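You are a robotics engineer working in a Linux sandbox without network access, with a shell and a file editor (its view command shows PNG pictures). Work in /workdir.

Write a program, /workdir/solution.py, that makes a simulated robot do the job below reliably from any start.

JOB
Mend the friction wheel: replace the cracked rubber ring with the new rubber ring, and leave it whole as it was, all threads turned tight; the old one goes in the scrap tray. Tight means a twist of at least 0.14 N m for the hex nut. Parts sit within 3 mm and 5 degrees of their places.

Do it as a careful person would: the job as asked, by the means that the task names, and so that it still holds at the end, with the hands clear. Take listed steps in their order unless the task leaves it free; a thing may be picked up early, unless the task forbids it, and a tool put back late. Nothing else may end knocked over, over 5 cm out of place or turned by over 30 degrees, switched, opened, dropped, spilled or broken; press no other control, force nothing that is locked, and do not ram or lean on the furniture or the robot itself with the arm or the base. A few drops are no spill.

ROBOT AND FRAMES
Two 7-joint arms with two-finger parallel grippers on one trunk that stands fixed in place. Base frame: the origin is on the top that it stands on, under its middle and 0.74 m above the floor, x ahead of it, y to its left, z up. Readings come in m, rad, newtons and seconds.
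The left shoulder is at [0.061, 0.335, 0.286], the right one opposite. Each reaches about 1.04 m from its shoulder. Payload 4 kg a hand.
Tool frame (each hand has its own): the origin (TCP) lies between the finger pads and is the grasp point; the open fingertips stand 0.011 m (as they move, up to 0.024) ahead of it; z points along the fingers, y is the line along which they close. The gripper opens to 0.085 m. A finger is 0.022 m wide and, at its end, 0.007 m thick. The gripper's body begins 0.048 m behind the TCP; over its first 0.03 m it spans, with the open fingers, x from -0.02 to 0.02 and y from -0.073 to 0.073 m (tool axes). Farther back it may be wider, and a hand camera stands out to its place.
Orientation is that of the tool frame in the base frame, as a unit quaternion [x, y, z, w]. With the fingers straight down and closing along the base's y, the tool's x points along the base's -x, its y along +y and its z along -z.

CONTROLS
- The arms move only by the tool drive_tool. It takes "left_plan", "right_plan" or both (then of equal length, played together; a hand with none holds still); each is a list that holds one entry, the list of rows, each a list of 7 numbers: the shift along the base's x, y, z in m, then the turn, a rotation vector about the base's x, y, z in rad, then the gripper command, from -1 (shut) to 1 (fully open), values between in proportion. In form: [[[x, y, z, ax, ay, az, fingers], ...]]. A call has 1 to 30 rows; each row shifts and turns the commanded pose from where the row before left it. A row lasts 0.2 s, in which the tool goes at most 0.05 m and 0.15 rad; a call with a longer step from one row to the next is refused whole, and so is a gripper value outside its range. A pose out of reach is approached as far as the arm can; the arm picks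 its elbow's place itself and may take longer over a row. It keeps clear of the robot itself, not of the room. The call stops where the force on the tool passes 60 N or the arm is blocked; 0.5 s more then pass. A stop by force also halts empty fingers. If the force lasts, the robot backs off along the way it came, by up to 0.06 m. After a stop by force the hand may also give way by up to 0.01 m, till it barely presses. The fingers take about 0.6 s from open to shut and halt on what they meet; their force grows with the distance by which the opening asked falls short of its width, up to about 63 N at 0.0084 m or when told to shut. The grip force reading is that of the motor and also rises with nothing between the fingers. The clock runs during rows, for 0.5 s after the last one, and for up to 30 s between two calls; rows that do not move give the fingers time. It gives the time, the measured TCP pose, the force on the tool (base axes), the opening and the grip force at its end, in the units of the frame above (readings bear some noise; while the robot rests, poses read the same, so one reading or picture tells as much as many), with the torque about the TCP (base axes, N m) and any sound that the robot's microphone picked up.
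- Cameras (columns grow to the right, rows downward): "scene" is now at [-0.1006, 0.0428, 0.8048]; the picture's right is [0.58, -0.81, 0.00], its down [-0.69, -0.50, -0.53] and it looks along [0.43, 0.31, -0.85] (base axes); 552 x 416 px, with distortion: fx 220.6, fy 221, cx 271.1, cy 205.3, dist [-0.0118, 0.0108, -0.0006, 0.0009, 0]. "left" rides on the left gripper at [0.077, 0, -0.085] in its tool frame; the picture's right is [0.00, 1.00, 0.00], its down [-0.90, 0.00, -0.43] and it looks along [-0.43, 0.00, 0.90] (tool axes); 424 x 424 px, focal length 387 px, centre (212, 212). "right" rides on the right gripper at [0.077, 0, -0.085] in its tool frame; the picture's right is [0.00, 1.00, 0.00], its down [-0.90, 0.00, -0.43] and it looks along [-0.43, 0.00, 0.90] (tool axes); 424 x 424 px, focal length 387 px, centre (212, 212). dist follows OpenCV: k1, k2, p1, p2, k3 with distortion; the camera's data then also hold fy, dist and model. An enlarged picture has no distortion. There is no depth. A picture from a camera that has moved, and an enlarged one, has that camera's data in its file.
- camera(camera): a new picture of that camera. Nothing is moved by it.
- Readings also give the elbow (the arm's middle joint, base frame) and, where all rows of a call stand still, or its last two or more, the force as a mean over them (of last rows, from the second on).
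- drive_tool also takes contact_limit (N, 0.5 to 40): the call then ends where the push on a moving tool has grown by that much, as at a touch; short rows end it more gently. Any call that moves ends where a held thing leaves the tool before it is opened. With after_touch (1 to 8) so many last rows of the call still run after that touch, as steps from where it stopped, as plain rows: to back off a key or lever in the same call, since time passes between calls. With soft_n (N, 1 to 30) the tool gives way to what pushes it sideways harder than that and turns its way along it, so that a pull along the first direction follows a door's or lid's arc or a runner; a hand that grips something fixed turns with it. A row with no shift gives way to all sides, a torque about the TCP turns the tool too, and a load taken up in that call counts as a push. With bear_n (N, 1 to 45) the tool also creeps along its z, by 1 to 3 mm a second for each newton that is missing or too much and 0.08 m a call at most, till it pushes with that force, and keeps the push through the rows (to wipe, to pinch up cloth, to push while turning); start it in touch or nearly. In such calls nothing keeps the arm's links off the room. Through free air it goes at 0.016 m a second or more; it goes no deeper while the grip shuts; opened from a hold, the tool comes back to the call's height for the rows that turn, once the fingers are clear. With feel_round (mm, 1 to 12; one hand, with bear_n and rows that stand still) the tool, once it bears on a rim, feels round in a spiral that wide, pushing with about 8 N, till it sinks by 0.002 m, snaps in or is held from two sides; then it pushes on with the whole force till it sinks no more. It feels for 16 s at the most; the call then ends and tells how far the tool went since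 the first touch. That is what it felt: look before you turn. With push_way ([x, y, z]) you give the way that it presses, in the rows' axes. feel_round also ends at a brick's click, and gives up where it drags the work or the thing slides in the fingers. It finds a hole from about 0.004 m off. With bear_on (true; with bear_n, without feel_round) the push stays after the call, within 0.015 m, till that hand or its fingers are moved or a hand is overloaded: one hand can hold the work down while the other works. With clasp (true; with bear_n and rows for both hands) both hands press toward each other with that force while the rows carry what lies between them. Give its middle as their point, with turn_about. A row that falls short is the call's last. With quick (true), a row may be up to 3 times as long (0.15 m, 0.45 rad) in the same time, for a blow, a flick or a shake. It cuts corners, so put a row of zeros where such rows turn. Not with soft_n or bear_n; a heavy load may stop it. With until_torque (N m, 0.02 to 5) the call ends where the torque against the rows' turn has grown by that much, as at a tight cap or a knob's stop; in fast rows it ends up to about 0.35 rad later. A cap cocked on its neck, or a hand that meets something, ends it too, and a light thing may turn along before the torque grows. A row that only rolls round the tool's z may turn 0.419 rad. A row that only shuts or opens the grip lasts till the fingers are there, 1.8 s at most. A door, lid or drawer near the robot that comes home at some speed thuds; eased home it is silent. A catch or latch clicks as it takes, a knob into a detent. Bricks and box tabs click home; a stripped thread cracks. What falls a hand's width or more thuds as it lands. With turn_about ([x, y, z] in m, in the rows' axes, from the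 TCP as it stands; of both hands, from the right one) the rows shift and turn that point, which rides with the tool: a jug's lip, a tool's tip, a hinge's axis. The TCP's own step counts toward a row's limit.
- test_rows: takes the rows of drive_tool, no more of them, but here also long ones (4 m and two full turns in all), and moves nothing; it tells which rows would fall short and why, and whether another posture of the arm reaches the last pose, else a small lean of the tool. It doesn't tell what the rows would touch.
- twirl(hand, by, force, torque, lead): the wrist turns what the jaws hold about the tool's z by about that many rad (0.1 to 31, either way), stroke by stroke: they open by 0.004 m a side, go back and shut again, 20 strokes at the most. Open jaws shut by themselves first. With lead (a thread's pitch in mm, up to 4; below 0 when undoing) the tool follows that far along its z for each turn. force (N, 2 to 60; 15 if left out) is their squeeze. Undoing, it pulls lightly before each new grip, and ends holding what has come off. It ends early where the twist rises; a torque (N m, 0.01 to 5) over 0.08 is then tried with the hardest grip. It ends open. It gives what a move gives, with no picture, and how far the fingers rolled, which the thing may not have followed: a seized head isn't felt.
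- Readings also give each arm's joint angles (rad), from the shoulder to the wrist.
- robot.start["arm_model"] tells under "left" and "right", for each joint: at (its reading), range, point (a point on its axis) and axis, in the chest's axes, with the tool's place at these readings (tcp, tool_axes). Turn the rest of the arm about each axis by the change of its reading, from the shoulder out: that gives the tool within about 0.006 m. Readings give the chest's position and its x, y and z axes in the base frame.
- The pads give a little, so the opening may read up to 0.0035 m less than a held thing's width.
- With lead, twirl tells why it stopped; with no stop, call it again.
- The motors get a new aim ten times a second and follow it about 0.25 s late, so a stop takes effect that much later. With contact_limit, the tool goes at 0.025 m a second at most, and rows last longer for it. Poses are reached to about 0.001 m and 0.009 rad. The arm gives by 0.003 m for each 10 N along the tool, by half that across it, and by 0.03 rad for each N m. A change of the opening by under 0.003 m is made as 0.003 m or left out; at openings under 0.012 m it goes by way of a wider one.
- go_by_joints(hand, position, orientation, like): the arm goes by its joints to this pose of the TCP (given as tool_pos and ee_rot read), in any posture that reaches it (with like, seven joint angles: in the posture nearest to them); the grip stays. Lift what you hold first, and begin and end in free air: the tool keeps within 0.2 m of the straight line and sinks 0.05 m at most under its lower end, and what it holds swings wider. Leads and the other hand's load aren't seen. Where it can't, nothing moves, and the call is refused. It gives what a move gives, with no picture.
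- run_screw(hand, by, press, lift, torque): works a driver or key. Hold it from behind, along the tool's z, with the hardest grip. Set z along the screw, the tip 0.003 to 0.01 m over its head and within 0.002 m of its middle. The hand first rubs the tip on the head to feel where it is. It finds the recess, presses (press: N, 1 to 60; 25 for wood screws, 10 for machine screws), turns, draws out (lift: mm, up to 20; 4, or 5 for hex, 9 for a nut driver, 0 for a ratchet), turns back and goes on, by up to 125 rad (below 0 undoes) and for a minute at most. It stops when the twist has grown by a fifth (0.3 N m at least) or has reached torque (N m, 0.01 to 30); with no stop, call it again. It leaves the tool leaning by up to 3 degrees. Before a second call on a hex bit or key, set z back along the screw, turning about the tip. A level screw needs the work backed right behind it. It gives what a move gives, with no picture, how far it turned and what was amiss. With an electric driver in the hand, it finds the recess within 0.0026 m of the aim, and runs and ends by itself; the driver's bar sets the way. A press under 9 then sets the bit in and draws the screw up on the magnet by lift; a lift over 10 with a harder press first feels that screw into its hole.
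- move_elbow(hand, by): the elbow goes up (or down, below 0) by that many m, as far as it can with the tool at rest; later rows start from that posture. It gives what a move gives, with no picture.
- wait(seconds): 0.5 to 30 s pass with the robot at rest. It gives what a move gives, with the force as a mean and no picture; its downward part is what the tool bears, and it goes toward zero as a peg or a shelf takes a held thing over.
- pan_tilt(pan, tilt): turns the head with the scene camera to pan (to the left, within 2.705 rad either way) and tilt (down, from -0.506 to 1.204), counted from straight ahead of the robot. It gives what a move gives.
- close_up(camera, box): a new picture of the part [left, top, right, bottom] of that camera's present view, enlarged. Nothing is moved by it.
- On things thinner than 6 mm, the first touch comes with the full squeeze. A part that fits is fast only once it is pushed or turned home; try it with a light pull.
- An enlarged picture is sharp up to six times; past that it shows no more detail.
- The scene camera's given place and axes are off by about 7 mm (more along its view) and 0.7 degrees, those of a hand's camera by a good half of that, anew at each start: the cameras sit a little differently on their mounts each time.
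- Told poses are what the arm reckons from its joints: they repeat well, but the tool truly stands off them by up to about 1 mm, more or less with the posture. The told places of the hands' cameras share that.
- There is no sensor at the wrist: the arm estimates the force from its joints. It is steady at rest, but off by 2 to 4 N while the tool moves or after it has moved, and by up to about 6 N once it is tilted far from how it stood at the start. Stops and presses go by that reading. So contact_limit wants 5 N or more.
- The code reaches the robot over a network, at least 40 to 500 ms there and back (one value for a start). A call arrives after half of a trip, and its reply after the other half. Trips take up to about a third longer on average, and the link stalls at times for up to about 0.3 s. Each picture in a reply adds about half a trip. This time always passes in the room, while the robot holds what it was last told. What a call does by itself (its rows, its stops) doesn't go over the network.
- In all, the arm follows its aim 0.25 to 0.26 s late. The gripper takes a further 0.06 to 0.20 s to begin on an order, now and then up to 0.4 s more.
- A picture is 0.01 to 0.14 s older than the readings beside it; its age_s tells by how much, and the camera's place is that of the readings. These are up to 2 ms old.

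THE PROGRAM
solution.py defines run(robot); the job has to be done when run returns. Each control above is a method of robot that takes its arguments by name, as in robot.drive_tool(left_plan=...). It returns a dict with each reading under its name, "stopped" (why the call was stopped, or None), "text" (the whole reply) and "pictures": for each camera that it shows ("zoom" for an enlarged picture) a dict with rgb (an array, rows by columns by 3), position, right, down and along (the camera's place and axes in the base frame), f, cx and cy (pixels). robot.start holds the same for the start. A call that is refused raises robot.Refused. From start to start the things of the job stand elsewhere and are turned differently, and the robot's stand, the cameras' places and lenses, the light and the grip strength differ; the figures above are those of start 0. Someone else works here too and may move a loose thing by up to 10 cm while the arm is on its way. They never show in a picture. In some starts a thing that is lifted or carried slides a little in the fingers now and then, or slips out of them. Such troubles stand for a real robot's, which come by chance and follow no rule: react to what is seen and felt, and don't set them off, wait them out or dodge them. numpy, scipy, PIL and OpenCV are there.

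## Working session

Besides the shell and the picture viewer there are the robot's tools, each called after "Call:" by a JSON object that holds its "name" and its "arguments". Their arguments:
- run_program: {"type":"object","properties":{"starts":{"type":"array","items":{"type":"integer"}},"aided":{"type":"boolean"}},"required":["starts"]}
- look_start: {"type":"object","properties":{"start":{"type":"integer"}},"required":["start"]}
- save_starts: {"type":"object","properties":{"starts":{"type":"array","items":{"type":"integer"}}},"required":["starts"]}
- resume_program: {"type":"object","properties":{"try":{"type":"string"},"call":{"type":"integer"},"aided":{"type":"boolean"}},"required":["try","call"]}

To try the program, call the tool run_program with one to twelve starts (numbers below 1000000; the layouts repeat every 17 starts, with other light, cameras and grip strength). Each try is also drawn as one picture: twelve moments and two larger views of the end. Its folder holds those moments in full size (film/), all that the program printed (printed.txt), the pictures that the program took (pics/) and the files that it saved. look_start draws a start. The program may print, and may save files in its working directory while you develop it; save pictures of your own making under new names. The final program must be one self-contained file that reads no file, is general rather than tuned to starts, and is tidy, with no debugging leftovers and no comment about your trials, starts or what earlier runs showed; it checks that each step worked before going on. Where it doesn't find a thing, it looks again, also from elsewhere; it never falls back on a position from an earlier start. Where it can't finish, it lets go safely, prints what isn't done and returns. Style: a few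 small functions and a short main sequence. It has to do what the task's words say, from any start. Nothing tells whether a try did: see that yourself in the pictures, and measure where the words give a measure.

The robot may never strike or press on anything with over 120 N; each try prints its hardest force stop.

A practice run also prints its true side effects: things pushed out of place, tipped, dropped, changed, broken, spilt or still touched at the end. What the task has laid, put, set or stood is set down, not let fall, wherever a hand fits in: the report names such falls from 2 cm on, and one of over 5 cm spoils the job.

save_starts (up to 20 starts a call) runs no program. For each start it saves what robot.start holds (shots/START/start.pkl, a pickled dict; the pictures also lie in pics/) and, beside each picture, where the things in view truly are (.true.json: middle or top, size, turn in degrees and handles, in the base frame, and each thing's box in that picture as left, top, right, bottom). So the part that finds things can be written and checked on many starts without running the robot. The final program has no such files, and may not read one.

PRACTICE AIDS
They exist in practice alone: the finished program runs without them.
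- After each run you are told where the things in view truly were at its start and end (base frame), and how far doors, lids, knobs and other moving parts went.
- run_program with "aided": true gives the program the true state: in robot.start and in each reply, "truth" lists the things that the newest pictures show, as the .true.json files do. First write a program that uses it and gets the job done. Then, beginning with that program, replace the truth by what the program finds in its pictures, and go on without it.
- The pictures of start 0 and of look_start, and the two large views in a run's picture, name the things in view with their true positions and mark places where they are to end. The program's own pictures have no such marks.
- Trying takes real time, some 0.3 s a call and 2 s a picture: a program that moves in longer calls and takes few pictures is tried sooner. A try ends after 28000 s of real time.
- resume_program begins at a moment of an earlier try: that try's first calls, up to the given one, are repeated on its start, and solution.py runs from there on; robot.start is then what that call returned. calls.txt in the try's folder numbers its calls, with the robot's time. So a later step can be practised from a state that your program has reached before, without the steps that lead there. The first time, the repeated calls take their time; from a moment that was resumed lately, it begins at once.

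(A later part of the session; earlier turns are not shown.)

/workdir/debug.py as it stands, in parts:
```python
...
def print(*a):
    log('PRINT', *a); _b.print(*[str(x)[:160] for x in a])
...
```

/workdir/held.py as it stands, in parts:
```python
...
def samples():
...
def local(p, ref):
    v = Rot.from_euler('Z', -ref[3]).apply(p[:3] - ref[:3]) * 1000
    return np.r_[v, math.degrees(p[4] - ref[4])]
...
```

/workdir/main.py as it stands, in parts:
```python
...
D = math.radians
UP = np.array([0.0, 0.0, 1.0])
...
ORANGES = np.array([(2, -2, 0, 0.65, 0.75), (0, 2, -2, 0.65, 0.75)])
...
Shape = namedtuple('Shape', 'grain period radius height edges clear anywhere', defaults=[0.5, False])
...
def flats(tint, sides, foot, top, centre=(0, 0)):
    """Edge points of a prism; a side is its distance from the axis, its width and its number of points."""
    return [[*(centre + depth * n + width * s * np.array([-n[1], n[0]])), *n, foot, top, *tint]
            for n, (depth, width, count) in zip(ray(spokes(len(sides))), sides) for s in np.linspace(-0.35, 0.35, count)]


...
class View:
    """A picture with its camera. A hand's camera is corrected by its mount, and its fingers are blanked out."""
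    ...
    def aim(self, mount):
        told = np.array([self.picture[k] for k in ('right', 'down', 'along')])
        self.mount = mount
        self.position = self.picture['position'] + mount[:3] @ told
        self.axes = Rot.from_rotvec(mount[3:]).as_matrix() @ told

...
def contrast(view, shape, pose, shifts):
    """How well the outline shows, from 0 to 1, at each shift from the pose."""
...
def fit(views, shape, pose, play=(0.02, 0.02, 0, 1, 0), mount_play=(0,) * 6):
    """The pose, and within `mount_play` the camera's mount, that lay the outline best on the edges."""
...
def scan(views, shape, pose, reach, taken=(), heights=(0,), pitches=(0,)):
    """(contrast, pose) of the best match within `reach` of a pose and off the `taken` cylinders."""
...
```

```bash
cd /workdir && sed -n 860,1280p main.py
```

```text
    def draw_aside(self, side):
        """Give the arms their roles for a wheel that far to the left, and take them to where they wait."""
        self.use(None)
        self.near, self.far = self.hands if side > 0 else self.hands[::-1]
        for hand, azimuth, reach in ((self.near, D(30) + 2.4 * abs(side), 0.36), (self.far, 0, 0.29)):
            first, hand.home = not hand.home, Stance(at(hand.shoulder[:2] + reach * ray(hand.sign * azimuth), 0.17), 0, 0)
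            if first:
                hand.go(dict(point=np.minimum(hand.point, (0.34, 1, 1))), dict(point=at(hand.home.point, hand.point[2]), yaw=0))
            self.park(hand)

    def survey(self):
        """Find everything."""
        scenes = [View(self.robot.start['pictures']['scene'])]
        self.draw_aside(self.wheel.pose[1] if self.sight(self.wheel, scenes[0]) else 0.0)
        scenes.append(self.scene())
        if not self.sight(self.wheel, scenes[1], 0.6):
            self.search(self.wheel)
        seen = self.wheel.pose
        self.draw_aside(seen[1])
        for hand in self.far, self.near:
            self.calibrate(hand)
        for scene in scenes:
            scene.position = scene.position + at(self.wheel.pose - seen, 0)
        hidden = [p for p in (self.tray, self.new_ring, self.wrench) if not any(self.sight(p, scene) for scene in scenes)]
        for part in hidden and self.find(*hidden):
            self.search(part)
        cells, room = bare_table(scenes)
        self.table = cells, np.maximum(room, 0.1 - np.linalg.norm(cells - self.new_ring.pose[:3], axis=1))

    def find_seats(self):
        """Set out the wheel's seats as the arm that works on them sees them."""
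        centre, angle = self.far.wheel[:2], self.far.wheel[3]
        self.plate.seat = Place(at(centre, PLATE_SEAT), [angle])
        between_studs = [a + d for a in spokes(3, angle + D(60)) for d in (0, D(-15), D(15))]
        self.old_ring.seat = self.new_ring.seat = Place(at(centre, RING_SEAT), between_studs)
        for nut, azimuth in zip(self.nuts, spokes(3, angle)):
            nut.seat = Place(at(centre + STUD_CIRCLE * ray(azimuth), THREAD_START), spokes(2, azimuth), D(-60))
        for part in (self.plate, self.old_ring, *self.nuts):
            part.sit()

    def centre_seats(self):
        """The studs, found by touch, give the wheel's middle better than the camera does."""
        for part in (self.plate, self.old_ring):
            part.seat.point[:2] = np.mean([nut.seat.point[:2] for nut in self.nuts], axis=0)

    def spots(self, part, hands):
        """Free places on the table that the given hands reach, the nearest to the wheel first."""
        cells, room = self.table
        things = self.obstacles(part)
        aside = np.linalg.norm(cells[:, None, :2] - things[:, :2], axis=2) - things[:, 2] - np.where(things[:, 3] > 0.07, 0.08, 0)
        free = (np.minimum(room - 0.02, aside.min(axis=1) - 0.025) > part.shape.radius) & (room > 0.045) & (cells[:, 0] > 0.14)
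        cost = np.linalg.norm(cells - self.wheel.pose[:3], axis=1)
        for hand in self.hands:
            reach = np.linalg.norm(cells[:, :2] - hand.shoulder[:2], axis=1)
            free &= (0.18 < reach) & (reach < (0.67 if hand in hands else 2))
            cost += 3 * np.maximum(0.3 - reach, 0) * (hand in hands)
        return [Place(cell, spokes(12)) for cell in cells[free][np.argsort(cost[free])[:12:2]]]

    # ------------------------------------------------------------ handling things

    def risk(self, part, stance):
        """How likely the fingers are to snag: where they did before or, for a fallen part, on the wheel, hub or studs."""
        alike = [snag for snag in self.snags if abs(wrap(snag.yaw - stance.yaw, D(180))) < D(25)]
        total = sum(max(7 - gap(snag.of(FINGERTIPS), stance.of(FINGERTIPS)) / 0.002, 0) for snag in alike)
        pins = [(self.plate.seat.point, 0.063, RING_SEAT), (self.plate.seat.point, 0.016, WHEEL.height),
                *((nut.seat.point, 0.0075 if nut.seated else 0.004, NUT_TOP) for nut in self.nuts)]
        tips = stance.of(FINGERTIPS + [(x, y * (part.grasp.opening / 2 + 0.0035), 0) for x in (-0.008, 0, 0.008) for y in (-1, 1)])
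        overlaps = [radius + 0.005 - gap(tip, axis) for tip in tips for axis, radius, top in pins if tip[2] < top and part.lie]
        return total + max([0, *overlaps]) / 0.0003

    def ways_to_take(self, hand, part, origin, places):
        """(cost, turn, lean, pick, put) for the ways of taking a part from its origin to one of the places."""
        grasp = part.grasp
        for lean, turn, shift in product(grasp.leans, grasp.turns, grasp.shifts):
            turn, carried = turn + D(180) * (lean < 0), lean - math.copysign(grasp.pitch, lean)
            rise = grasp.rise + (0.011 * abs(math.sin(lean)) if grasp.pad[2] else 0)
            tip = grasp.pad - attitude(0, lean).inv().apply(at(grasp.wall * ray(-turn) + (shift, 0), rise))
            picks = easiest((strain + self.risk(part, stance), stance, place)
                            for strain, stance, place in self.stances(hand, [origin], turn, lean, tip))
            for pick, put in product(picks[:4], self.stances(hand, places, turn, carried, tip)[:4]):
                yield pick[0] + put[0] + abs(shift) / 0.02, turn, carried, pick, put

    def choose_grip(self, hand, part, places, origin=None):
        """(turn, lean, stance) of the easiest grip with which the hand can also set the part on one of the places."""
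        reachable = {}
        for _, turn, lean, pick, put in easiest(self.ways_to_take(hand, part, origin or part.place(), places))[:60]:
            self.use(hand).sync()
            above = pick[1].by(FINGERTIPS)
            legs = [*self.way(hand, hand.stance.by(FINGERTIPS), above), above._asdict(), dict(yaw=above.yaw + pick[2].swing)]
            if id(pick) not in reachable:
                reachable[id(pick)] = hand.can(*legs)
            onward = [*self.way(hand, pick[1], put[1])[::2], put[1].raised(0.05)._asdict(), *put[1].reach_test(put[2].swing)]
            if reachable[id(pick)] and hand.can(*legs[::2], above._asdict(), *onward):
                return turn, lean, pick[1]
        return None

    def hover(self, hand, stance, width):
        hand.sync()
        hand.go(*self.way(hand, hand.stance.by(FINGERTIPS), stance.by(FINGERTIPS).raised(0.04)), dict(width=width), HOLD)

    def stand_at(self, hand, part, place, width):
        """Hover over a part that is to be worked on where it is; the grip for that."""
        grip = self.choose_grip(hand, part, [place], place)
        if not grip:
            raise Trouble(f'the {part.name} is out of reach')
        self.hover(hand, grip[2], width)
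        return grip

    def pinch(self, hand, part, stance):
        """Come down round the part and close on it. One that fell is taken deeper, as its height is less sure."""
        doubt = 0.002 if part.lie else 0
        if hand.lower(stance, 4 * doubt) < 0.003 + doubt:
            hand.go(dict(point=hand.point + UP * doubt, width=part.grasp.squeeze), HOLD, HOLD)
        if not hand.grips(part.grasp):
            self.snags.append(stance)
            raise Trouble(f'the grip on the {part.name} failed')
        hand.sync()

    def take(self, hand, part, turn, lean, stance):
        """Look at the part from above, grip it and lift it; False if it turns out to lie elsewhere."""
        before = part.pose
        self.hover(hand, stance, part.grasp.opening)
        if part.seated:
            stance = part.loosen(hand, stance)
        elif not part.lie:
            part.lost = not self.sight(part, hand.look())
            change = (part.pose - before)[:4] * (1, 1, 1, bool(part.shape.period))
            if part.lost or np.linalg.norm(change[:3]) > 0.012 or abs(change[3]) > D(25):
                return False
            stance = stance._replace(point=part.pose[:3], yaw=stance.yaw + change[3])
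        self.pinch(hand, part, stance)
        tip = hand.rot.inv().apply(stance.point - hand.pos)
        tip[1] = stance.tip[1]
        if part.seated:
            part.detach(hand, stance)
        if part is self.wrench and self.stand.pose is None:
            self.stand.pose = part.pose * (1, 1, 0, 1, 0)
        hand.held, hand.grip, part.seated = part, (turn, lean, tip), False
        if not hand.lift(0.03):
            raise Trouble(f'the {part.name} is stuck')
        return True

    def put(self, hand, places, slack=0.004):
        """Carry the held part to one of the places and lower it until it touches; how high over the place it stays."""
        part = hand.held
        spread = 0.25 if part.grasp.pitch else max(0.06, part.grasp.wall + 0.045, part.shape.radius + 0.01)
        hand.aimed = self.visit(hand, self.stances(hand, places, *hand.grip), spread)
        if hand.aimed is None:
            raise Trouble(f'the {hand.side} arm reaches no place for the {part.name}')
        left = hand.lower(hand.aimed, slack)
        if not hand.holds():
            raise Trouble(f'the {part.name} has left the hand')
        return left

    def release(self, hand):
        part = hand.held
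        hand.let_go(part.grasp.opening)
        part.settle(np.r_[hand.aimed.point, hand.aimed.yaw - hand.grip[0], 0])

    def set_aside(self, hand, hands):
        """Set the held part on the table, where the given hands reach it, and see how it lies."""
        part, spots = hand.held, self.spots(hand.held, hands)
        toppled = bool(part.lie) and part.lie.shape is not part.lies[0].shape
        if self.put(hand, spots, slack=0.012) > 0.02:
            hand.lift(0.03)
            self.put(hand, [s for s in spots if gap(s.point, hand.aimed.point) > 0.03], slack=0.012)
        self.release(hand)
        part.lost = toppled or not self.sight(part, hand.look())

    def nudge(self, hand, nut):
        """Draw a nut out of a tight spot, under the shut fingertips, toward the nearest open place."""
        (cells, room), seat = self.table, self.old_ring.seat
        between_studs = seat.point[:2] + STUD_CIRCLE * ray(np.array(seat.angles[::3]))
        goals = between_studs if nut.pose[2] > 0.02 else [*cells[room > 0.065], self.tray.pose]
        way = at(0.025 * ray(bearing(min(goals, key=lambda goal: gap(goal, nut.pose))[:2] - nut.pose[:2])), 0)
        nut.lie, self.snags = nut.lie._replace(grasp=NUDGE), []
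        stance = self.stand_at(hand, nut, nut.place(), 0)[2]
        pressed = stance.point + UP * (hand.lower(stance, 0.006) - 0.002)
        hand.go(dict(point=pressed), HOLD, dict(point=pressed + way), HOLD, step=0.005, contact_limit=25)
        hand.let_go(NUT_GRASP.opening)
        nut.lost = True

    def recover(self, part, mishap):
        """Set the part down if the hand still holds it; else let go, and give it up as lost unless it is likely to be seated."""
        hand = self.busy
        hand.sync()
        if hand.held and hand.holds() and hand.lift(0.02):
            return self.set_aside(hand, [hand])
        if hand.held:
            part.pose = np.r_[hand.stance.of(hand.grip[2])[:2], 0, hand.yaw - hand.grip[0], 0]
        part.lost = not (part.seated and isinstance(mishap, Stopped))
        hand.let_go(hand.read('gripper_width') + 0.008)

    def persist(self, part, attempt):
        """Repeat an attempt with a part until it returns True, recovering from mishaps in between."""
        mishap = None
        for _ in range(TRIES):
            try:
                if mishap:
                    self.recover(part, mishap)
                mishap = None
                for lost in [p for p in self.parts if p.lost]:
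                    self.search(lost)
                if attempt():
                    return
            except Trouble as trouble:
                print('Trying again:', trouble)
                mishap = trouble
        raise Failure(f'the work on the {part.name} keeps going wrong')

    def bring(self, part, hands, places, arrive):
        """Have one of the hands take a part to one of its places, by way of the table where need be."""
        def attempt():
            if part in self.nuts and part.lie and any(gap(snag.point, part.pose) < 0.012 for snag in self.snags):
                return self.nudge(self.far, part)
            plans = [(h, True) for h in hands if not part.lie or part.lie.whole] + [(self.far, False), (self.near, False)]
            for hand, direct in plans:
                grip = self.choose_grip(hand, part, places() if direct else self.spots(part, [hand, *hands]))
                if grip:
                    break
            else:
                return part.out_of_reach()
            if self.take(hand, part, *grip) and direct and arrive(hand):
                return True
            if hand.held:
                hand.lift(0.02)
                self.set_aside(hand, [hand] if direct else [hand, *hands])
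                part.lost |= direct and part in self.nuts
        self.persist(part, attempt)

    def withdraw(self):
        """Set down whatever is still held, right where it is, and draw the arm back."""
        hand = self.busy
        if hand:
            hand.sync()
            if hand.held:
                hand.lower(hand.stance._replace(point=at(hand.point, 0)))
            hand.let_go(hand.read('gripper_width') + 0.008)
            self.park(hand)


# ---------------------------------------------------------------- the steps

def nut_place(hand, k):
    stud = hand.wheel[:2] + STUD_CIRCLE * ray(hand.wheel[3] + k * D(120))
    return Place(at(stud, NUT_TOP), spokes(18), D(100))


def break_loose(bench, hand, k):
    """Turn the socket on a nut until it drops over it, and on from there; False if it does not drop, or slips off."""
    def turn_to(angle):
        hand.go(dict(yaw=start.yaw + angle), HOLD, turn=0.07, **PRESS)
        hand.sync()
        return hand.point[2] > NUT_SEAT - 0.003 and hand.grips(WRENCH_GRASP)

    left = bench.put(hand, [nut_place(hand, k)])
    start = hand.aimed
    for feel in (False, True) if left < 0.008 else ():
        if feel:
            hand.lower(start, slack=0.004)
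            hand.feel_round(start, 3)
        if not turn_to(D(65)):
            break
        if hand.point[2] < NUT_TOP + left - 0.004 or not hand.lift(0.014):
            return turn_to(D(100)) and hand.lift(0.02)
    return False


def loosen_nuts(bench, nuts):
    """Break nuts loose with the wrench, and stand it in its stand again, turned as it was.

    After a miss the stand sets it upright for a new grip. A nut that is missed three times may be loose already.
    """
    stand, tight = bench.stand, [bench.nuts.index(nut) for nut in nuts for _ in range(3)]

    def in_stand():
        return [Place(at(stand.pose, WRENCH_REST), spokes(2, stand.pose[3]))]

    def places():
        return [nut_place(bench.near, tight[0])] if tight else in_stand()

    def arrive(hand):
        while tight and break_loose(bench, hand, k := tight.pop(0)):
            tight[:] = [other for other in tight if other != k]
        left = bench.put(hand, in_stand())
        if 0.022 < left < 0.06:
            left = hand.feel_round(hand.aimed, 10)
        stand.lost = not -0.003 < left <= 0.022
        if not stand.lost:
            bench.release(hand)
        return not (stand.lost or tight)
    try:
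        bench.bring(bench.wrench, [bench.near, bench.far], places, arrive)
    except Failure as failure:
        if tight:
            raise
        print('The wrench is not back in its stand:', failure)
        bench.wrench.lost = stand.lost = False
        bench.withdraw()


def lay_aside(bench, part):
    def arrive(hand):
        bench.set_aside(hand, [hand])
        return True
    bench.bring(part, [bench.far], lambda: bench.spots(part, [bench.far]), arrive)


def take_off(bench, nut):
    """Unscrew a nut and lay it aside; if it proves to be still tight, use the wrench on it again."""
    for _ in range(3):
        with suppress(Seized):
            return lay_aside(bench, nut)
        loosen_nuts(bench, [nut])
    lay_aside(bench, nut)


def scrap(bench, ring):
    tray = bench.tray

    def places():
        return [Place(at(tray.pose, 0.004), spokes(4, tray.pose[3] + D(a))) for a in (45, 25, 65)]

    def arrive(hand):
        tray.lost = not -0.003 < bench.put(hand, places()) < 0.018
        if not tray.lost:
            bench.release(hand)
            tray.lost = ring.lost = locate(hand.look(), SCRAP_RING, ring.pose, 0.03) is None
        return not tray.lost
    tray.lost = True
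    bench.bring(ring, [bench.far, bench.near], places, arrive)


def fit_ring(bench, ring):
    """Lay the ring on the wheel and centre it: each pinch of its wall draws it into place along one line."""
    def arrive(hand):
        if bench.put(hand, [ring.seat]) > 0.02:
            return False
        bench.release(hand)
        ring.sit()
        angles = ring.seat.angles
        for _ in range(3):
            turn, _, stance = bench.stand_at(bench.far, ring, ring.seat._replace(angles=angles), 0.04)
            bench.pinch(bench.far, ring, stance)
            bench.far.let_go(0.04)
            angles = [a for a in ring.seat.angles if abs(math.cos(a + turn - stance.yaw)) < 0.3]
        return True
    bench.bring(ring, [bench.far, bench.near], lambda: [ring.seat], arrive)


def install(bench, part):
    def arrive(hand):
        if not part.attach(hand, bench.put(hand, [part.seat])):
            return False
        bench.release(hand)
        part.sit()
        return True
    bench.bring(part, [bench.far], lambda: [part.seat], arrive)


def tighten(bench, nut):
    def attempt():
        if not nut.seated:
            install(bench, nut)
        nut.tighten(bench.far, bench.stand_at(bench.far, nut, nut.seat, NUT_GRASP.opening)[2])
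        bench.far.let_go(NUT_GRASP.opening)
        return True
    bench.persist(nut, attempt)


def find_the_things(bench):
    bench.survey()
    bench.find_seats()


def take_the_wheel_apart(bench):
    loosen_nuts(bench, bench.nuts)
    for nut in bench.nuts:
        take_off(bench, nut)
    bench.centre_seats()
    lay_aside(bench, bench.plate)


def change_the_ring(bench):
    scrap(bench, bench.old_ring)
    fit_ring(bench, bench.new_ring)


def put_the_wheel_together(bench):
    for part in (bench.plate, *bench.nuts):
        install(bench, part)


def tighten_the_nuts(bench):
    for nut in bench.nuts:
        tighten(bench, nut)


def run(robot):
    bench = Bench(robot)
    todo = [find_the_things, take_the_wheel_apart, change_the_ring, put_the_wheel_together, tighten_the_nuts]
    try:
        while todo:
            todo[0](bench)
            todo.pop(0)
        print('The wheel is mended.')
    except Exception as trouble:
        print(f'Giving up ({trouble}). Not done:', ', '.join(step.__name__.replace('_', ' ') for step in todo))
    try:
        bench.withdraw()
    except Trouble as trouble:
        print('The arm is not drawn back:', trouble)
```

```bash
cd /workdir && cat held.py && cat t3.py && cat hp.py && cat wr.py && cat wr2.py && cat wsum.sh && cat mk.sh && ls runs | tail -15
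```

```text
import pickle, sys, glob, numpy as np, cv2
from main import *
np.set_printoptions(precision=1, suppress=True, linewidth=200)
class H:
    def __init__(s, d): s.st = d['state']; s.mount = d['mount']
    def read(s, n): return np.array(s.st['right_' + n])
def samples():
    for f in sorted(glob.glob('runs/*/held_*.pkl'), key=lambda f: (f.split('/')[1], int(f.split('_')[-1][:-4]))):
        d = pickle.load(open(f, 'rb')); h = H(d)
        t = [t for t in d['truth'] if 'socket' in t['name']]
        if not t: continue
        t = t[0]
        pos, rot = h.read('tool_pos'), Rot.from_quat(h.read('ee_rot')); yaw, lean, _ = rot.as_euler('ZYX')
        nominal = np.r_[pos + rot.apply(d['grip'][2]), yaw, lean - d['grip'][1]]
        axis = np.array(t['handles'][0]) - t['centre']; pitch = D(t['tilt']) * np.sign(axis[:2] @ ray(yaw))
        mid = (np.array(t['handles'][0]) + t['centre']) / 2
        true = np.r_[mid - 0.0715 * Rot.from_euler('ZY', [yaw, pitch]).apply(UP), yaw, pitch]
        yield f, d, h, nominal, true
def local(p, ref):
    v = Rot.from_euler('Z', -ref[3]).apply(p[:3] - ref[:3]) * 1000
    return np.r_[v, math.degrees(p[4] - ref[4])]
if __name__ == '__main__':
    ims = []
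    for f, d, h, nominal, true in samples():
        print(f[5:], local(true, nominal), 'w %.4f' % h.read('gripper_width'))
        ims.append(cv2.resize(d['pic']['rgb'][40:, 130:300], None, fx=0.62, fy=0.62, interpolation=cv2.INTER_AREA))
    cv2.imwrite('/tmp/m.png', np.vstack([np.hstack(ims[i:i + 12]) for i in range(0, 48, 12)])[..., ::-1])
from held import *
import time
S = list(samples())
def shape(foot, top, half=0.008, length=0.045, n=8):
    return Shape(0.002, D(180), 0.045, 0, np.array(flats(ORANGES[0], [(length, 0.008, 4), (half, 0.11, n)] * 2, foot, top)), 0.5, True)
def est(d, h, nominal, sh, blank):
    v = View(d['pic'], h) if blank else View(d['pic']); v.aim(d['mount'])
    mid = np.r_[nominal[:3] + Rot.from_euler('ZY', nominal[3:]).apply(UP * 0.091), nominal[3:]]
    s, p = scan([v], sh._replace(period=D(10)), mid, 0.012, (), np.arange(-0.014, 0.005, 0.002), np.radians([-8, -4, 0, 4, 8]))
    p = fit([v], sh, p, (0.02, 0.02, 0.02, 0, 0.3))
    s2 = contrast(v, sh, p, np.zeros((1, 3)))[0]
    return s2, np.r_[p[:3] - Rot.from_euler('ZY', p[3:]).apply(UP * 0.091), p[3:]]
if __name__ == '__main__':
  for name, sh, blank in (('a', shape(-0.008, 0.007), True), ('b', shape(-0.008, 0.007), False), ('c', shape(-0.008, 0.007, 0.0078, 0.044), False), ('d', shape(-0.009, 0.009, 0.0078, 0.044), False)):
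    t0 = time.time(); E = []; sc = []
    for f, d, h, nominal, true in S:
        s, p = est(d, h, nominal, sh, blank); E.append(local(p, nominal) - local(true, nominal)); sc.append(s)
    E = np.array(E); runs = np.array([f.split('/')[1] for f, *_ in S])
    R = np.concatenate([E[runs == r] - np.median(E[runs == r], axis=0) for r in set(runs)])
    print(name, 'score %.2f..%.2f' % (min(sc), max(sc)), 'bias', np.median(E, axis=0), 'sd', E.std(axis=0), 'sd within run', R.std(axis=0), 'max', np.abs(R).max(axis=0), '%.1fs' % ((time.time() - t0) / len(S)))


import pickle as _p2
_n2 = [0]; _lw = Hand.lower
def _lower(s, stance, slack=0.0):
    if s.held and s.held.name == 'wrench' and not s.held.lie:
        r = s.robot.camera(camera=s.side); _n2[0] += 1
        _p2.dump(dict(state={'right' + k[len(s.side):]: v for k, v in s.state.items() if k.startswith(s.side + '_')}, pic=r['pictures'][s.side], truth=r['truth'], mount=s.mount, grip=s.grip), open(f'held_{_n2[0]}.pkl', 'wb'))
    return _lw(s, stance, slack)
Hand.lower = _lower


def take_the_wheel_apart(bench):
    loosen_nuts(bench, bench.nuts)
    raise Failure('ENOUGH')


TRIES = 5
def take_the_wheel_apart(bench):
    Bench.search = lambda s, part: (_ for _ in ()).throw(Failure('LOST ' + part.name)) if part is s.wrench else _se2(s, part)
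    for _ in range(2):
        bench.bring(bench.wrench, [bench.near], lambda: [nut_place(bench.near, 0)], lambda hand: _tour(bench, hand))
    raise Failure('ENOUGH')


def _tour(bench, hand):
    for k in (0, 1, 2, 0):
        bench.put(hand, [nut_place(hand, k)._replace(point=nut_place(hand, k).point + UP * 0.02)], 0)
    left = bench.put(hand, [Place(at(bench.stand.pose, WRENCH_REST), spokes(2, bench.stand.pose[3]))])
    if 0.022 < left < 0.06:
        left = hand.feel_round(hand.aimed, 10)
    if not -0.003 < left <= 0.022:
        raise Failure('MISSED')
    bench.release(hand)
    return True
for d in runs/$1_*; do echo -n "$(basename $d) "; awk '/>> take/{printf " TAKE "} />> break_loose/{f=1; printf "n%s:", $4} /<< put/{printf "%s%s ", (f?"":"S"), $NF; f=0} /<< break_loose/{printf "%s| ", substr($NF,1,1)} />> set_aside/{printf "ASIDE "} /^>> search/{printf "search(%s) ", $4} />> bring/&&b++{exit} END{print ""}' $d/log.txt; done
#!/bin/bash
# practice build: main.py + optional patch files + logging
cat main.py "$@" debug.py > solution.py && python3 -m py_compile solution.py; wc -l main.py
074_start390
074_start391
074_start392
074_start393
074_start394
074_start395
074_start396
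075_start366
075_start378
075_start379
075_start385
075_start389
075_start390
075_start391
075_start393
```

```bash
cd /workdir && python3 held.py | awk '{print}' | sed -n 1,140p | cut -c1-80
```

```text
068_start325/held_1.pkl [-3.8  0.4  1.1  0.3] w 0.0157
068_start325/held_2.pkl [-1.8 -0.3  0.2 -0.9] w 0.0157
068_start325/held_3.pkl [-4.7  0.3 -5.4  1. ] w 0.0160
068_start325/held_4.pkl [-4.9  0.2 -4.6  1.2] w 0.0160
068_start325/held_5.pkl [-3.6 -0.2 -4.2  1. ] w 0.0160
068_start325/held_6.pkl [-3.7 -0.1 -3.4  0.9] w 0.0160
068_start325/held_7.pkl [-5.2 -0.7 -4.5  2.1] w 0.0160
068_start325/held_8.pkl [-4.5 -0.3 -3.8  2.1] w 0.0160
068_start325/held_9.pkl [-2.3  0.8  0.1  0.2] w 0.0157
068_start325/held_10.pkl [-0.6 -0.1  0.2 -1.1] w 0.0157
068_start325/held_11.pkl [-1.7 -0.2  1.3 -0.1] w 0.0157
068_start327/held_1.pkl [1.7 0.4 1.1 0.1] w 0.0156
068_start327/held_2.pkl [1.7 0.3 0.4 0.2] w 0.0156
068_start327/held_3.pkl [ 1.3 -0.   1.   0.1] w 0.0156
068_start327/held_4.pkl [2.4 0.3 0.4 0. ] w 0.0156
068_start327/held_5.pkl [ 2.6  0.2  0.1 -0.3] w 0.0156
068_start327/held_6.pkl [ 3.1 -0.3  0.6 -1.1] w 0.0156
068_start329/held_1.pkl [-0.4 -0.2  1.6  0.2] w 0.0156
068_start329/held_2.pkl [ 0.2 -0.2  0.7 -0. ] w 0.0156
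068_start329/held_3.pkl [ 0.5  0.1  0.5 -0.1] w 0.0156
068_start329/held_4.pkl [0.4 0.2 0.3 0.3] w 0.0156
068_start337/held_1.pkl [ 2.   0.3  1.  -0.1] w 0.0155
068_start337/held_2.pkl [ 2.6 -0.5  0.5 -0.4] w 0.0155
068_start337/held_3.pkl [ 2.1 -0.2  1.2 -0.1] w 0.0155
068_start337/held_4.pkl [ 2.1  0.3  1.2 -0.1] w 0.0155
068_start337/held_5.pkl [ 1.7 -0.3  0.7  0.1] w 0.0155
068_start349/held_1.pkl [ 1.3  0.3  0.9 -0.7] w 0.0157
068_start349/held_2.pkl [ 1.1  0.4  1.  -0.9] w 0.0157
068_start349/held_3.pkl [0.4 0.2 0.2 0. ] w 0.0157
068_start349/held_4.pkl [ 0.4  0.7  0.2 -0.3] w 0.0157
068_start349/held_5.pkl [-0.2 -0.1  0.4  0. ] w 0.0157
068_start349/held_6.pkl [ 0.6 -0.4  0.7 -0.1] w 0.0157
068_start349/held_7.pkl [-3.1 -0.3 -4.8  2.4] w 0.0160
068_start353/held_1.pkl [-1.4 -0.5 -2.1  1.2] w 0.0156
068_start353/held_2.pkl [-1.3  0.5 -2.2  1. ] w 0.0156
068_start353/held_3.pkl [-0.6  0.7 -1.7  0.9] w 0.0156
068_start353/held_4.pkl [-1.   0.  -1.7  1. ] w 0.0156
068_start354/held_1.pkl [ 1.4  0.8 -0.  -0.3] w 0.0156
068_start354/held_2.pkl [0.4 1.  0.4 0.2] w 0.0156
068_start354/held_3.pkl [ 2.4 -0.3  0.2 -0.8] w 0.0156
068_start354/held_4.pkl [0.7 0.5 0.3 0.9] w 0.0156
068_start356/held_1.pkl [2.7 1.1 0.7 0.1] w 0.0157
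068_start356/held_2.pkl [ 2.7 -0.   0.7  0.1] w 0.0157
068_start356/held_3.pkl [ 1.4 -0.3  1.   0.9] w 0.0157
068_start356/held_4.pkl [ 2.5  0.4 -0.   0.1] w 0.0157
068_start356/held_5.pkl [2.9 0.2 1.1 0. ] w 0.0157
068_start356/held_6.pkl [ 2.9  0.6  0.3 -0.2] w 0.0157
068_start356/held_7.pkl [ 0.2 -0.8 -2.2  1.7] w 0.0157
075_start366/held_1.pkl [ 1.   1.2  0.4 -0.9] w 0.0157
075_start366/held_2.pkl [ 1.5 -0.3  0.3 -1. ] w 0.0157
075_start366/held_3.pkl [-1.3  0.3  0.4  0.7] w 0.0157
075_start366/held_4.pkl [ 0.8 -0.2  1.2 -1. ] w 0.0157
075_start366/held_5.pkl [-0.5  0.4  0.1 -0.1] w 0.0157
075_start366/held_6.pkl [-1.1  0.9  0.9  0.2] w 0.0157
075_start366/held_7.pkl [ 0.3 -0.1  0.5 -0.8] w 0.0157
075_start366/held_8.pkl [ 1.1  0.6  0.6 -1.2] w 0.0157
075_start366/held_9.pkl [-2.2  0.1  0.6  1. ] w 0.0157
075_start366/held_10.pkl [-3.2  0.1 -4.1  1.5] w 0.0157
075_start378/held_1.pkl [ 1.7 -0.1  0.6 -0.2] w 0.0156
075_start378/held_2.pkl [ 0.9 -0.8  1.2 -0.1] w 0.0156
075_start378/held_3.pkl [ 1.7 -0.3  0.7  0. ] w 0.0156
075_start378/held_4.pkl [ 0.6 -0.2  0.3  0.1] w 0.0156
075_start378/held_5.pkl [ 1.4 -0.1  0.8 -0.1] w 0.0156
075_start378/held_6.pkl [0.8 0.5 0.2 0.3] w 0.0156
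075_start378/held_7.pkl [ 1.7  0.3  0.4 -0.3] w 0.0156
075_start378/held_8.pkl [1.2 0.1 1.  0.2] w 0.0156
075_start378/held_9.pkl [ 0.6 -0.1  1.   0.2] w 0.0156
075_start378/held_10.pkl [-7.2 -0.6 -8.3  6. ] w 0.0160
075_start379/held_1.pkl [ 1.8  1.   0.3 -0.2] w 0.0156
075_start379/held_2.pkl [-0.1 -0.   0.9  1. ] w 0.0156
075_start379/held_3.pkl [ 1.6  0.3  0.5 -0. ] w 0.0156
075_start379/held_4.pkl [ 2.3  0.6  0.5 -0.9] w 0.0156
075_start379/held_5.pkl [ 1.8  0.7  0.7 -0.1] w 0.0156
075_start379/held_6.pkl [ 1.7  0.4  0.6 -0.2] w 0.0156
075_start379/held_7.pkl [-0.   0.2  0.1  1. ] w 0.0156
075_start379/held_8.pkl [ 0.8  0.7 -0.1  0.2] w 0.0156
075_start379/held_9.pkl [ 0.1 -0.2  0.4  0.7] w 0.0156
075_start379/held_10.pkl [0.9 0.7 0.4 0.1] w 0.0156
075_start385/held_1.pkl [ 1.   0.9  0.1 -0.2] w 0.0156
075_start385/held_2.pkl [ 0.8 -0.2  0.9  0. ] w 0.0156
075_start385/held_3.pkl [ 1.2  0.1  1.  -0.1] w 0.0156
075_start385/held_4.pkl [0.7 0.1 0.9 0.3] w 0.0156
075_start385/held_5.pkl [ 1.2 -1.1  0.6 -0. ] w 0.0156
075_start385/held_6.pkl [ 1.9 -0.   0.2  0.1] w 0.0156
075_start385/held_7.pkl [ 2.3  0.3 -0.  -0.2] w 0.0156
075_start385/held_8.pkl [1.9 0.2 0.3 0. ] w 0.0156
075_start385/held_9.pkl [ 1.6 -0.1 -0.   0. ] w 0.0156
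075_start385/held_10.pkl [ 2.2 -0.6  0.2 -0.4] w 0.0156
075_start389/held_1.pkl [-1.2 -0.1  0.9 -0.1] w 0.0156
075_start389/held_2.pkl [-1.4  0.2  0.5  0.3] w 0.0156
075_start389/held_3.pkl [-0.6  0.1  0.4 -0.3] w 0.0156
075_start389/held_4.pkl [-0.6  0.3  0.5  0.1] w 0.0156
075_start389/held_5.pkl [-1.5 -0.2  1.1  0.2] w 0.0156
075_start389/held_6.pkl [-1.  -0.1 -0.   0.1] w 0.0156
075_start389/held_7.pkl [-0.3 -0.6  0.6 -0.4] w 0.0156
075_start389/held_8.pkl [-1.  -0.1  0.4  0.1] w 0.0156
075_start389/held_9.pkl [-0.9 -0.5  0.2  0.2] w 0.0156
075_start389/held_10.pkl [-1.1 -0.6  0.4 -0. ] w 0.0156
075_start390/held_1.pkl [1.4 0.  0.4 0.7] w 0.0156
075_start390/held_2.pkl [2.1 0.2 0.5 0. ] w 0.0156
075_start390/held_3.pkl [ 3.3 -0.5  0.9 -1. ] w 0.0156
075_start390/held_4.pkl [ 1.4 -0.2  0.5  0.2] w 0.0156
075_start390/held_5.pkl [1.2 0.1 0.1 0.9] w 0.0156
075_start390/held_6.pkl [ 2.1  0.3  0.1 -0. ] w 0.0156
075_start390/held_7.pkl [-2.2 -0.8 -3.1  2.3] w 0.0156
075_start390/held_8.pkl [-2.1 -0.  -3.   2. ] w 0.0156
075_start390/held_9.pkl [-1.7 -0.4 -3.3  2. ] w 0.0156
075_start390/held_10.pkl [-2.4 -0.8 -3.   2.6] w 0.0156
075_start391/held_1.pkl [-0.8  0.4  1.1  0.4] w 0.0155
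075_start391/held_2.pkl [-0.1  0.2  0.4 -0. ] w 0.0155
075_start391/held_3.pkl [-2.9  0.8 -2.7  2. ] w 0.0155
075_start391/held_4.pkl [-3.1  0.2 -2.7  1.7] w 0.0155
075_start391/held_5.pkl [-4.8 -0.2 -4.9  3.1] w 0.0158
075_start391/held_6.pkl [-0.2  0.6  0.4  0.2] w 0.0155
075_start391/held_7.pkl [-0.9  0.3  0.6  0.6] w 0.0155
075_start391/held_8.pkl [ 0.7  0.1  0.6 -0.6] w 0.0155
075_start391/held_9.pkl [-0.5  0.   0.3 -0. ] w 0.0155
075_start391/held_10.pkl [-0.5 -0.5  1.1  0.2] w 0.0155
075_start393/held_1.pkl [1.9 0.1 0.2 0.3] w 0.0156
075_start393/held_2.pkl [ 3.3  0.2  1.1 -0.9] w 0.0156
075_start393/held_3.pkl [1.6 0.7 0.6 0.6] w 0.0156
075_start393/held_4.pkl [ 3.3 -0.3  0.8 -1. ] w 0.0156
075_start393/held_5.pkl [2.1 0.2 0.7 0.1] w 0.0156
075_start393/held_6.pkl [ 2.2  0.3  1.  -0.3] w 0.0156
075_start393/held_7.pkl [ 3.1  0.5  0.8 -1.3] w 0.0156
075_start393/held_8.pkl [ 2.7  0.   0.9 -0.9] w 0.0156
075_start393/held_9.pkl [ 1.8  0.8  1.  -0.1] w 0.0156
075_start393/held_10.pkl [ 2.6 -0.3  1.3 -0.9] w 0.0156
```

```bash
cd /workdir && time python3 t3.py
```

```text
a score 0.24..0.56 bias [-15.   -1.4  -2.2   3.5] sd [11.4  2.8  4.   3.2] sd within run [9.3 2.4 3.4 2.5] max [44.8  7.9 18.6 10.9] 0.0s
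b score 0.49..0.73 bias [-9.2 -0.2 -0.3  2.1] sd [2.4 1.2 0.5 1.1] sd within run [1.9 0.9 0.5 0.8] max [11.6  3.2  1.3  6. ] 0.0s
c score 0.49..0.73 bias [-6.7 -0.1  0.6  1.9] sd [2.4 1.2 0.5 1.2] sd within run [1.9 0.9 0.5 0.9] max [12.3  3.2  1.5  6. ] 0.0s
d score 0.48..0.73 bias [-8.6 -0.2 -1.5  1.2] sd [1.8 1.1 0.5 0.8] sd within run [1.5 0.9 0.4 0.7] max [5.1 3.1 1.1 3.5] 0.0s
real	0m18.659s
user	0m18.238s
sys	0m0.608s
```

```bash
cd /workdir && cat > t4.py <<'EOF'
from held import *
S = list(samples())
pick = [0, 2, 57, 67, 104, 112]
ims = [S[i][1]['pic']['rgb'][..., ::-1] for i in pick]
cv2.imwrite('/tmp/m.png', np.vstack([np.hstack(ims[:3]), np.hstack(ims[3:])]))
for i in pick: print(S[i][0], local(S[i][4], S[i][3]))
EOF
python3 t4.py
```

```text
runs/068_start325/held_1.pkl [-3.8  0.4  1.1  0.3]
runs/068_start325/held_3.pkl [-4.7  0.3 -5.4  1. ]
runs/075_start366/held_10.pkl [-3.2  0.1 -4.1  1.5]
runs/075_start378/held_10.pkl [-7.2 -0.6 -8.3  6. ]
runs/075_start390/held_7.pkl [-2.2 -0.8 -3.1  2.3]
runs/075_start391/held_5.pkl [-4.8 -0.2 -4.9  3.1]
```

View /tmp/m.png

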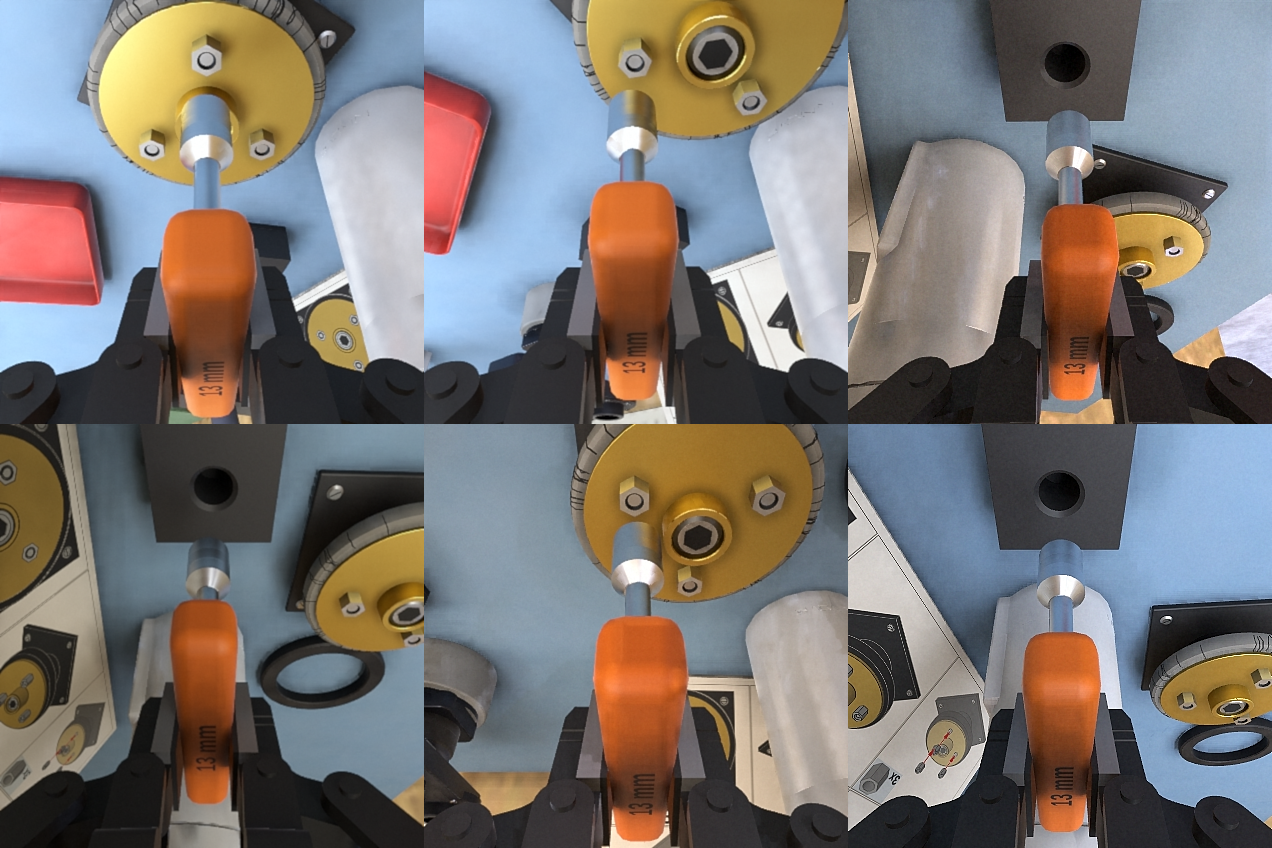

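```bash
cd /workdir && nproc && cat > t5.py <<'EOF'
from held import *
from multiprocessing import Pool
import itertools
S = list(samples())
V = []
for f, d, h, nominal, true in S:
    v = View(d['pic']); v.aim(d['mount']); V.append(v)
def shape(foot, top, half, length, w1=0.008, w2=0.11, g=0.002):
    return Shape(g, D(10), 0.045, 0, np.array(flats(ORANGES[0], [(length, w1, 4), (half, w2, 8)] * 2, foot, top)), 0.5, True)
def est(v, nominal, sh, H=0.091):
    mid = np.r_[nominal[:3] + Rot.from_euler('ZY', nominal[3:]).apply(UP * H), nominal[3:]]
    s, p = scan([v], sh, mid, 0.012, (), np.arange(-0.014, 0.005, 0.002), np.radians([-8, -4, 0, 4, 8]))
    p = fit([v], sh, p, (0.02, 0.02, 0.02, 0, 0.3))
    return contrast(v, sh, p, np.zeros((1, 3)))[0], np.r_[p[:3] - Rot.from_euler('ZY', p[3:]).apply(UP * H), p[3:]]
runs = np.array([f.split('/')[1] for f, *_ in S])
def ev(a):
    sh = shape(*a); E = []; sc = []
    for v, (f, d, h, nominal, true) in zip(V, S):
        s, p = est(v, nominal, sh); E.append(local(p, nominal) - local(true, nominal)); sc.append(s)
    E = np.array(E)
    R = np.concatenate([E[runs == r] - np.median(E[runs == r], axis=0) for r in set(runs)])
    return a, min(sc), np.median(E, axis=0), E.std(axis=0), R.std(axis=0), np.abs(E - np.median(E, axis=0)).max(axis=0)
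if __name__ == '__main__':
    opts = [(-hh, hh, half, L) for hh in (0.006, 0.008, 0.01) for half in (0.0074, 0.008) for L in (0.041, 0.043, 0.045)]
    with Pool(4) as p:
        for r in p.imap(ev, opts): print(r[0], '%.2f' % r[1], 'bias', r[2], 'sd', r[3], 'in', r[4], 'max', r[5])
EOF
time python3 t5.py
```

```text
2
(-0.006, 0.006, 0.0074, 0.041) 0.50 bias [ 0.3 -0.   3.8  2.8] sd [2.5 1.2 0.6 1.2] in [2.1 0.9 0.5 1. ] max [11.   2.8  2.5  6.4]
(-0.006, 0.006, 0.0074, 0.043) 0.48 bias [ 0.2 -0.1  3.4  1.9] sd [2.  1.2 0.5 0.9] in [1.6 0.9 0.4 0.7] max [9.7 2.6 1.5 5.8]
(-0.006, 0.006, 0.0074, 0.045) 0.49 bias [-0.4 -0.1  3.1  1.2] sd [1.9 1.2 0.5 0.7] in [1.7 0.9 0.4 0.6] max [8.3 2.6 1.1 3.1]
(-0.006, 0.006, 0.008, 0.041) 0.50 bias [-6.4 -0.1  1.6  4.7] sd [5.5 1.2 1.2 2.8] in [4.8 0.9 1.1 2.5] max [19.   2.7  4.   9.3]
(-0.006, 0.006, 0.008, 0.043) 0.49 bias [-6.8 -0.1  1.3  3.7] sd [3.3 1.2 0.7 1.6] in [2.8 0.9 0.7 1.3] max [12.9  2.6  3.   7.2]
(-0.006, 0.006, 0.008, 0.045) 0.49 bias [-7.  -0.1  1.   2.7] sd [2.6 1.2 0.6 1.2] in [2.2 0.9 0.5 1. ] max [14.9  2.6  2.1  6.5]
(-0.008, 0.008, 0.0074, 0.041) 0.45 bias [-1.7 -0.1  1.3  1.6] sd [3.2 1.2 0.8 1.7] in [2.7 0.9 0.7 1.5] max [12.6  2.6  2.5  6. ]
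(-0.008, 0.008, 0.0074, 0.043) 0.50 bias [-2.6 -0.1  1.1  1. ] sd [1.9 1.1 0.5 0.8] in [1.7 0.9 0.4 0.7] max [5.2 2.6 1.7 3.9]
(-0.008, 0.008, 0.0074, 0.045) 0.51 bias [-2.9 -0.1  0.9  0.2] sd [2.  1.1 0.5 0.8] in [1.8 0.9 0.4 0.8] max [10.6  2.6  1.6  6.3]
(-0.008, 0.008, 0.008, 0.041) 0.46 bias [-8.1 -0.1 -0.7  3.4] sd [4.7 1.2 1.5 2.6] in [4.4 0.9 1.4 2.5] max [16.1  4.3 11.7  7.8]
(-0.008, 0.008, 0.008, 0.043) 0.50 bias [-9.3 -0.1 -1.1  2.7] sd [3.9 1.2 0.8 2. ] in [3.3 0.9 0.7 1.7] max [15.   2.5  2.5  7.7]
(-0.008, 0.008, 0.008, 0.045) 0.49 bias [-9.9 -0.1 -1.4  1.8] sd [2.7 1.2 0.6 1.3] in [2.2 0.9 0.5 1.1] max [11.   2.5  2.3  6.4]
(-0.01, 0.01, 0.0074, 0.041) 0.49 bias [-4.9 -0.1 -0.9  0.7] sd [2.1 1.1 0.5 1. ] in [1.9 0.9 0.4 0.8] max [9.5 2.6 1.5 5.5]
(-0.01, 0.01, 0.0074, 0.043) 0.51 bias [-5.4 -0.2 -1.1 -0. ] sd [1.9 1.1 0.5 0.7] in [1.7 0.9 0.4 0.6] max [4.2 2.6 1.2 1.5]
(-0.01, 0.01, 0.0074, 0.045) 0.53 bias [-6.2 -0.2 -1.4 -0.7] sd [2.  1.2 0.5 0.7] in [1.7 0.9 0.4 0.6] max [4.9 2.6 1.7 1.7]
(-0.01, 0.01, 0.008, 0.041) 0.49 bias [-11.2  -0.2  -3.1   2.5] sd [4.  1.2 0.9 2.2] in [3.6 0.9 0.8 2. ] max [14.6  2.5  3.1  6.9]
(-0.01, 0.01, 0.008, 0.043) 0.48 bias [-11.8  -0.2  -3.3   1.5] sd [2.7 1.2 0.7 1.4] in [2.2 0.9 0.6 1.2] max [12.2  2.5  2.9  7.3]
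(-0.01, 0.01, 0.008, 0.045) 0.49 bias [-12.9  -0.2  -3.6   0.9] sd [2.1 1.1 0.5 1. ] in [1.8 0.9 0.4 0.8] max [9.  2.4 1.5 5.6]
real	0m49.806s
user	1m37.582s
sys	0m0.262s
```

```bash
cd /workdir && sed -i 's/opts = .*/opts = [(-hh, hh, half, L, w1, w2) for hh in (0.009, 0.01) for half in (0.0069, 0.0071) for L in (0.043,) for w1, w2 in ((0.008, 0.11), (0.012, 0.11), (0.008, 0.09), (0.004, 0.11))]/; s/Pool(4)/Pool(2)/' t5.py && time python3 t5.py
```

```text
(-0.009, 0.009, 0.0069, 0.043, 0.008, 0.11) 0.48 bias [ 1.4 -0.1  1.9 -0.9] sd [2.7 1.2 0.7 0.9] in [2.5 0.9 0.7 0.8] max [18.6  2.7  5.9  5.2]
(-0.009, 0.009, 0.0069, 0.043, 0.012, 0.11) 0.50 bias [ 1.5 -0.1  1.8 -1.1] sd [2.8 1.2 0.8 0.9] in [2.4 0.9 0.6 0.8] max [21.7  3.4  6.5  6.6]
(-0.009, 0.009, 0.0069, 0.043, 0.008, 0.09) 0.52 bias [ 2.1 -0.2  2.2 -1.3] sd [4.1 1.2 0.8 2. ] in [3.5 0.9 0.8 2. ] max [20.9  2.6  6.1  8.6]
(-0.009, 0.009, 0.0069, 0.043, 0.004, 0.11) 0.48 bias [ 1.4 -0.1  1.9 -0.9] sd [2.9 1.2 0.7 1.1] in [2.7 0.9 0.7 1. ] max [18.8  2.7  5.9  6.5]
(-0.009, 0.009, 0.0071, 0.043, 0.008, 0.11) 0.48 bias [-0.5 -0.1  1.1 -0.4] sd [2.6 1.1 0.7 0.9] in [2.5 0.9 0.7 0.8] max [19.2  2.6  5.9  5.4]
(-0.009, 0.009, 0.0071, 0.043, 0.012, 0.11) 0.48 bias [-0.5 -0.2  1.1 -0.5] sd [1.9 1.1 0.5 0.6] in [1.6 0.9 0.4 0.5] max [4.8 2.6 1.9 1.6]
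(-0.009, 0.009, 0.0071, 0.043, 0.008, 0.09) 0.49 bias [-0.3 -0.2  1.4 -0.5] sd [2.8 1.1 0.8 1.3] in [2.6 0.9 0.7 1.2] max [19.6  2.6  6.1  6.5]
(-0.009, 0.009, 0.0071, 0.043, 0.004, 0.11) 0.48 bias [-0.6 -0.1  1.2 -0.3] sd [2.6 1.1 0.7 0.9] in [2.5 0.9 0.7 0.8] max [19.2  2.6  5.8  5.4]
(-0.01, 0.01, 0.0069, 0.043, 0.008, 0.11) 0.47 bias [-0.1 -0.1  0.8 -1.4] sd [2.7 1.2 0.7 1. ] in [2.5 0.9 0.7 0.9] max [16.9  2.7  5.5  5.9]
(-0.01, 0.01, 0.0069, 0.043, 0.012, 0.11) 0.46 bias [ 0.2 -0.1  0.7 -1.6] sd [3.4 1.2 0.7 1. ] in [3.  0.9 0.7 0.9] max [20.8  2.7  5.5  4.9]
(-0.01, 0.01, 0.0069, 0.043, 0.008, 0.09) 0.51 bias [ 0.5 -0.2  1.1 -1.9] sd [5.2 1.1 0.7 1.7] in [4.4 0.9 0.6 1.6] max [22.1  2.6  1.9  5.8]
(-0.01, 0.01, 0.0069, 0.043, 0.004, 0.11) 0.48 bias [-0.1 -0.1  0.8 -1.4] sd [3.  1.2 0.7 1.1] in [2.8 0.9 0.7 1.1] max [17.   2.7  5.5  5.9]
(-0.01, 0.01, 0.0071, 0.043, 0.008, 0.11) 0.53 bias [-2.2 -0.2  0.  -0.8] sd [2.  1.2 0.5 0.7] in [1.7 0.9 0.4 0.6] max [5.  2.7 1.5 1.7]
(-0.01, 0.01, 0.0071, 0.043, 0.012, 0.11) 0.48 bias [-2.  -0.2 -0.  -1. ] sd [2.  1.2 0.5 0.7] in [1.7 0.9 0.4 0.6] max [5.1 2.7 1.5 1.7]
(-0.01, 0.01, 0.0071, 0.043, 0.008, 0.09) 0.51 bias [-1.6 -0.2  0.3 -1.2] sd [3.4 1.1 0.6 1.6] in [3.1 0.9 0.5 1.5] max [14.3  2.7  1.6  6.2]
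(-0.01, 0.01, 0.0071, 0.043, 0.004, 0.11) 0.53 bias [-2.3 -0.2  0.  -0.8] sd [2.2 1.2 0.5 0.9] in [1.9 0.9 0.4 0.8] max [9.4 2.7 1.5 6. ]
real	0m40.069s
user	1m16.942s
sys	0m0.223s
```

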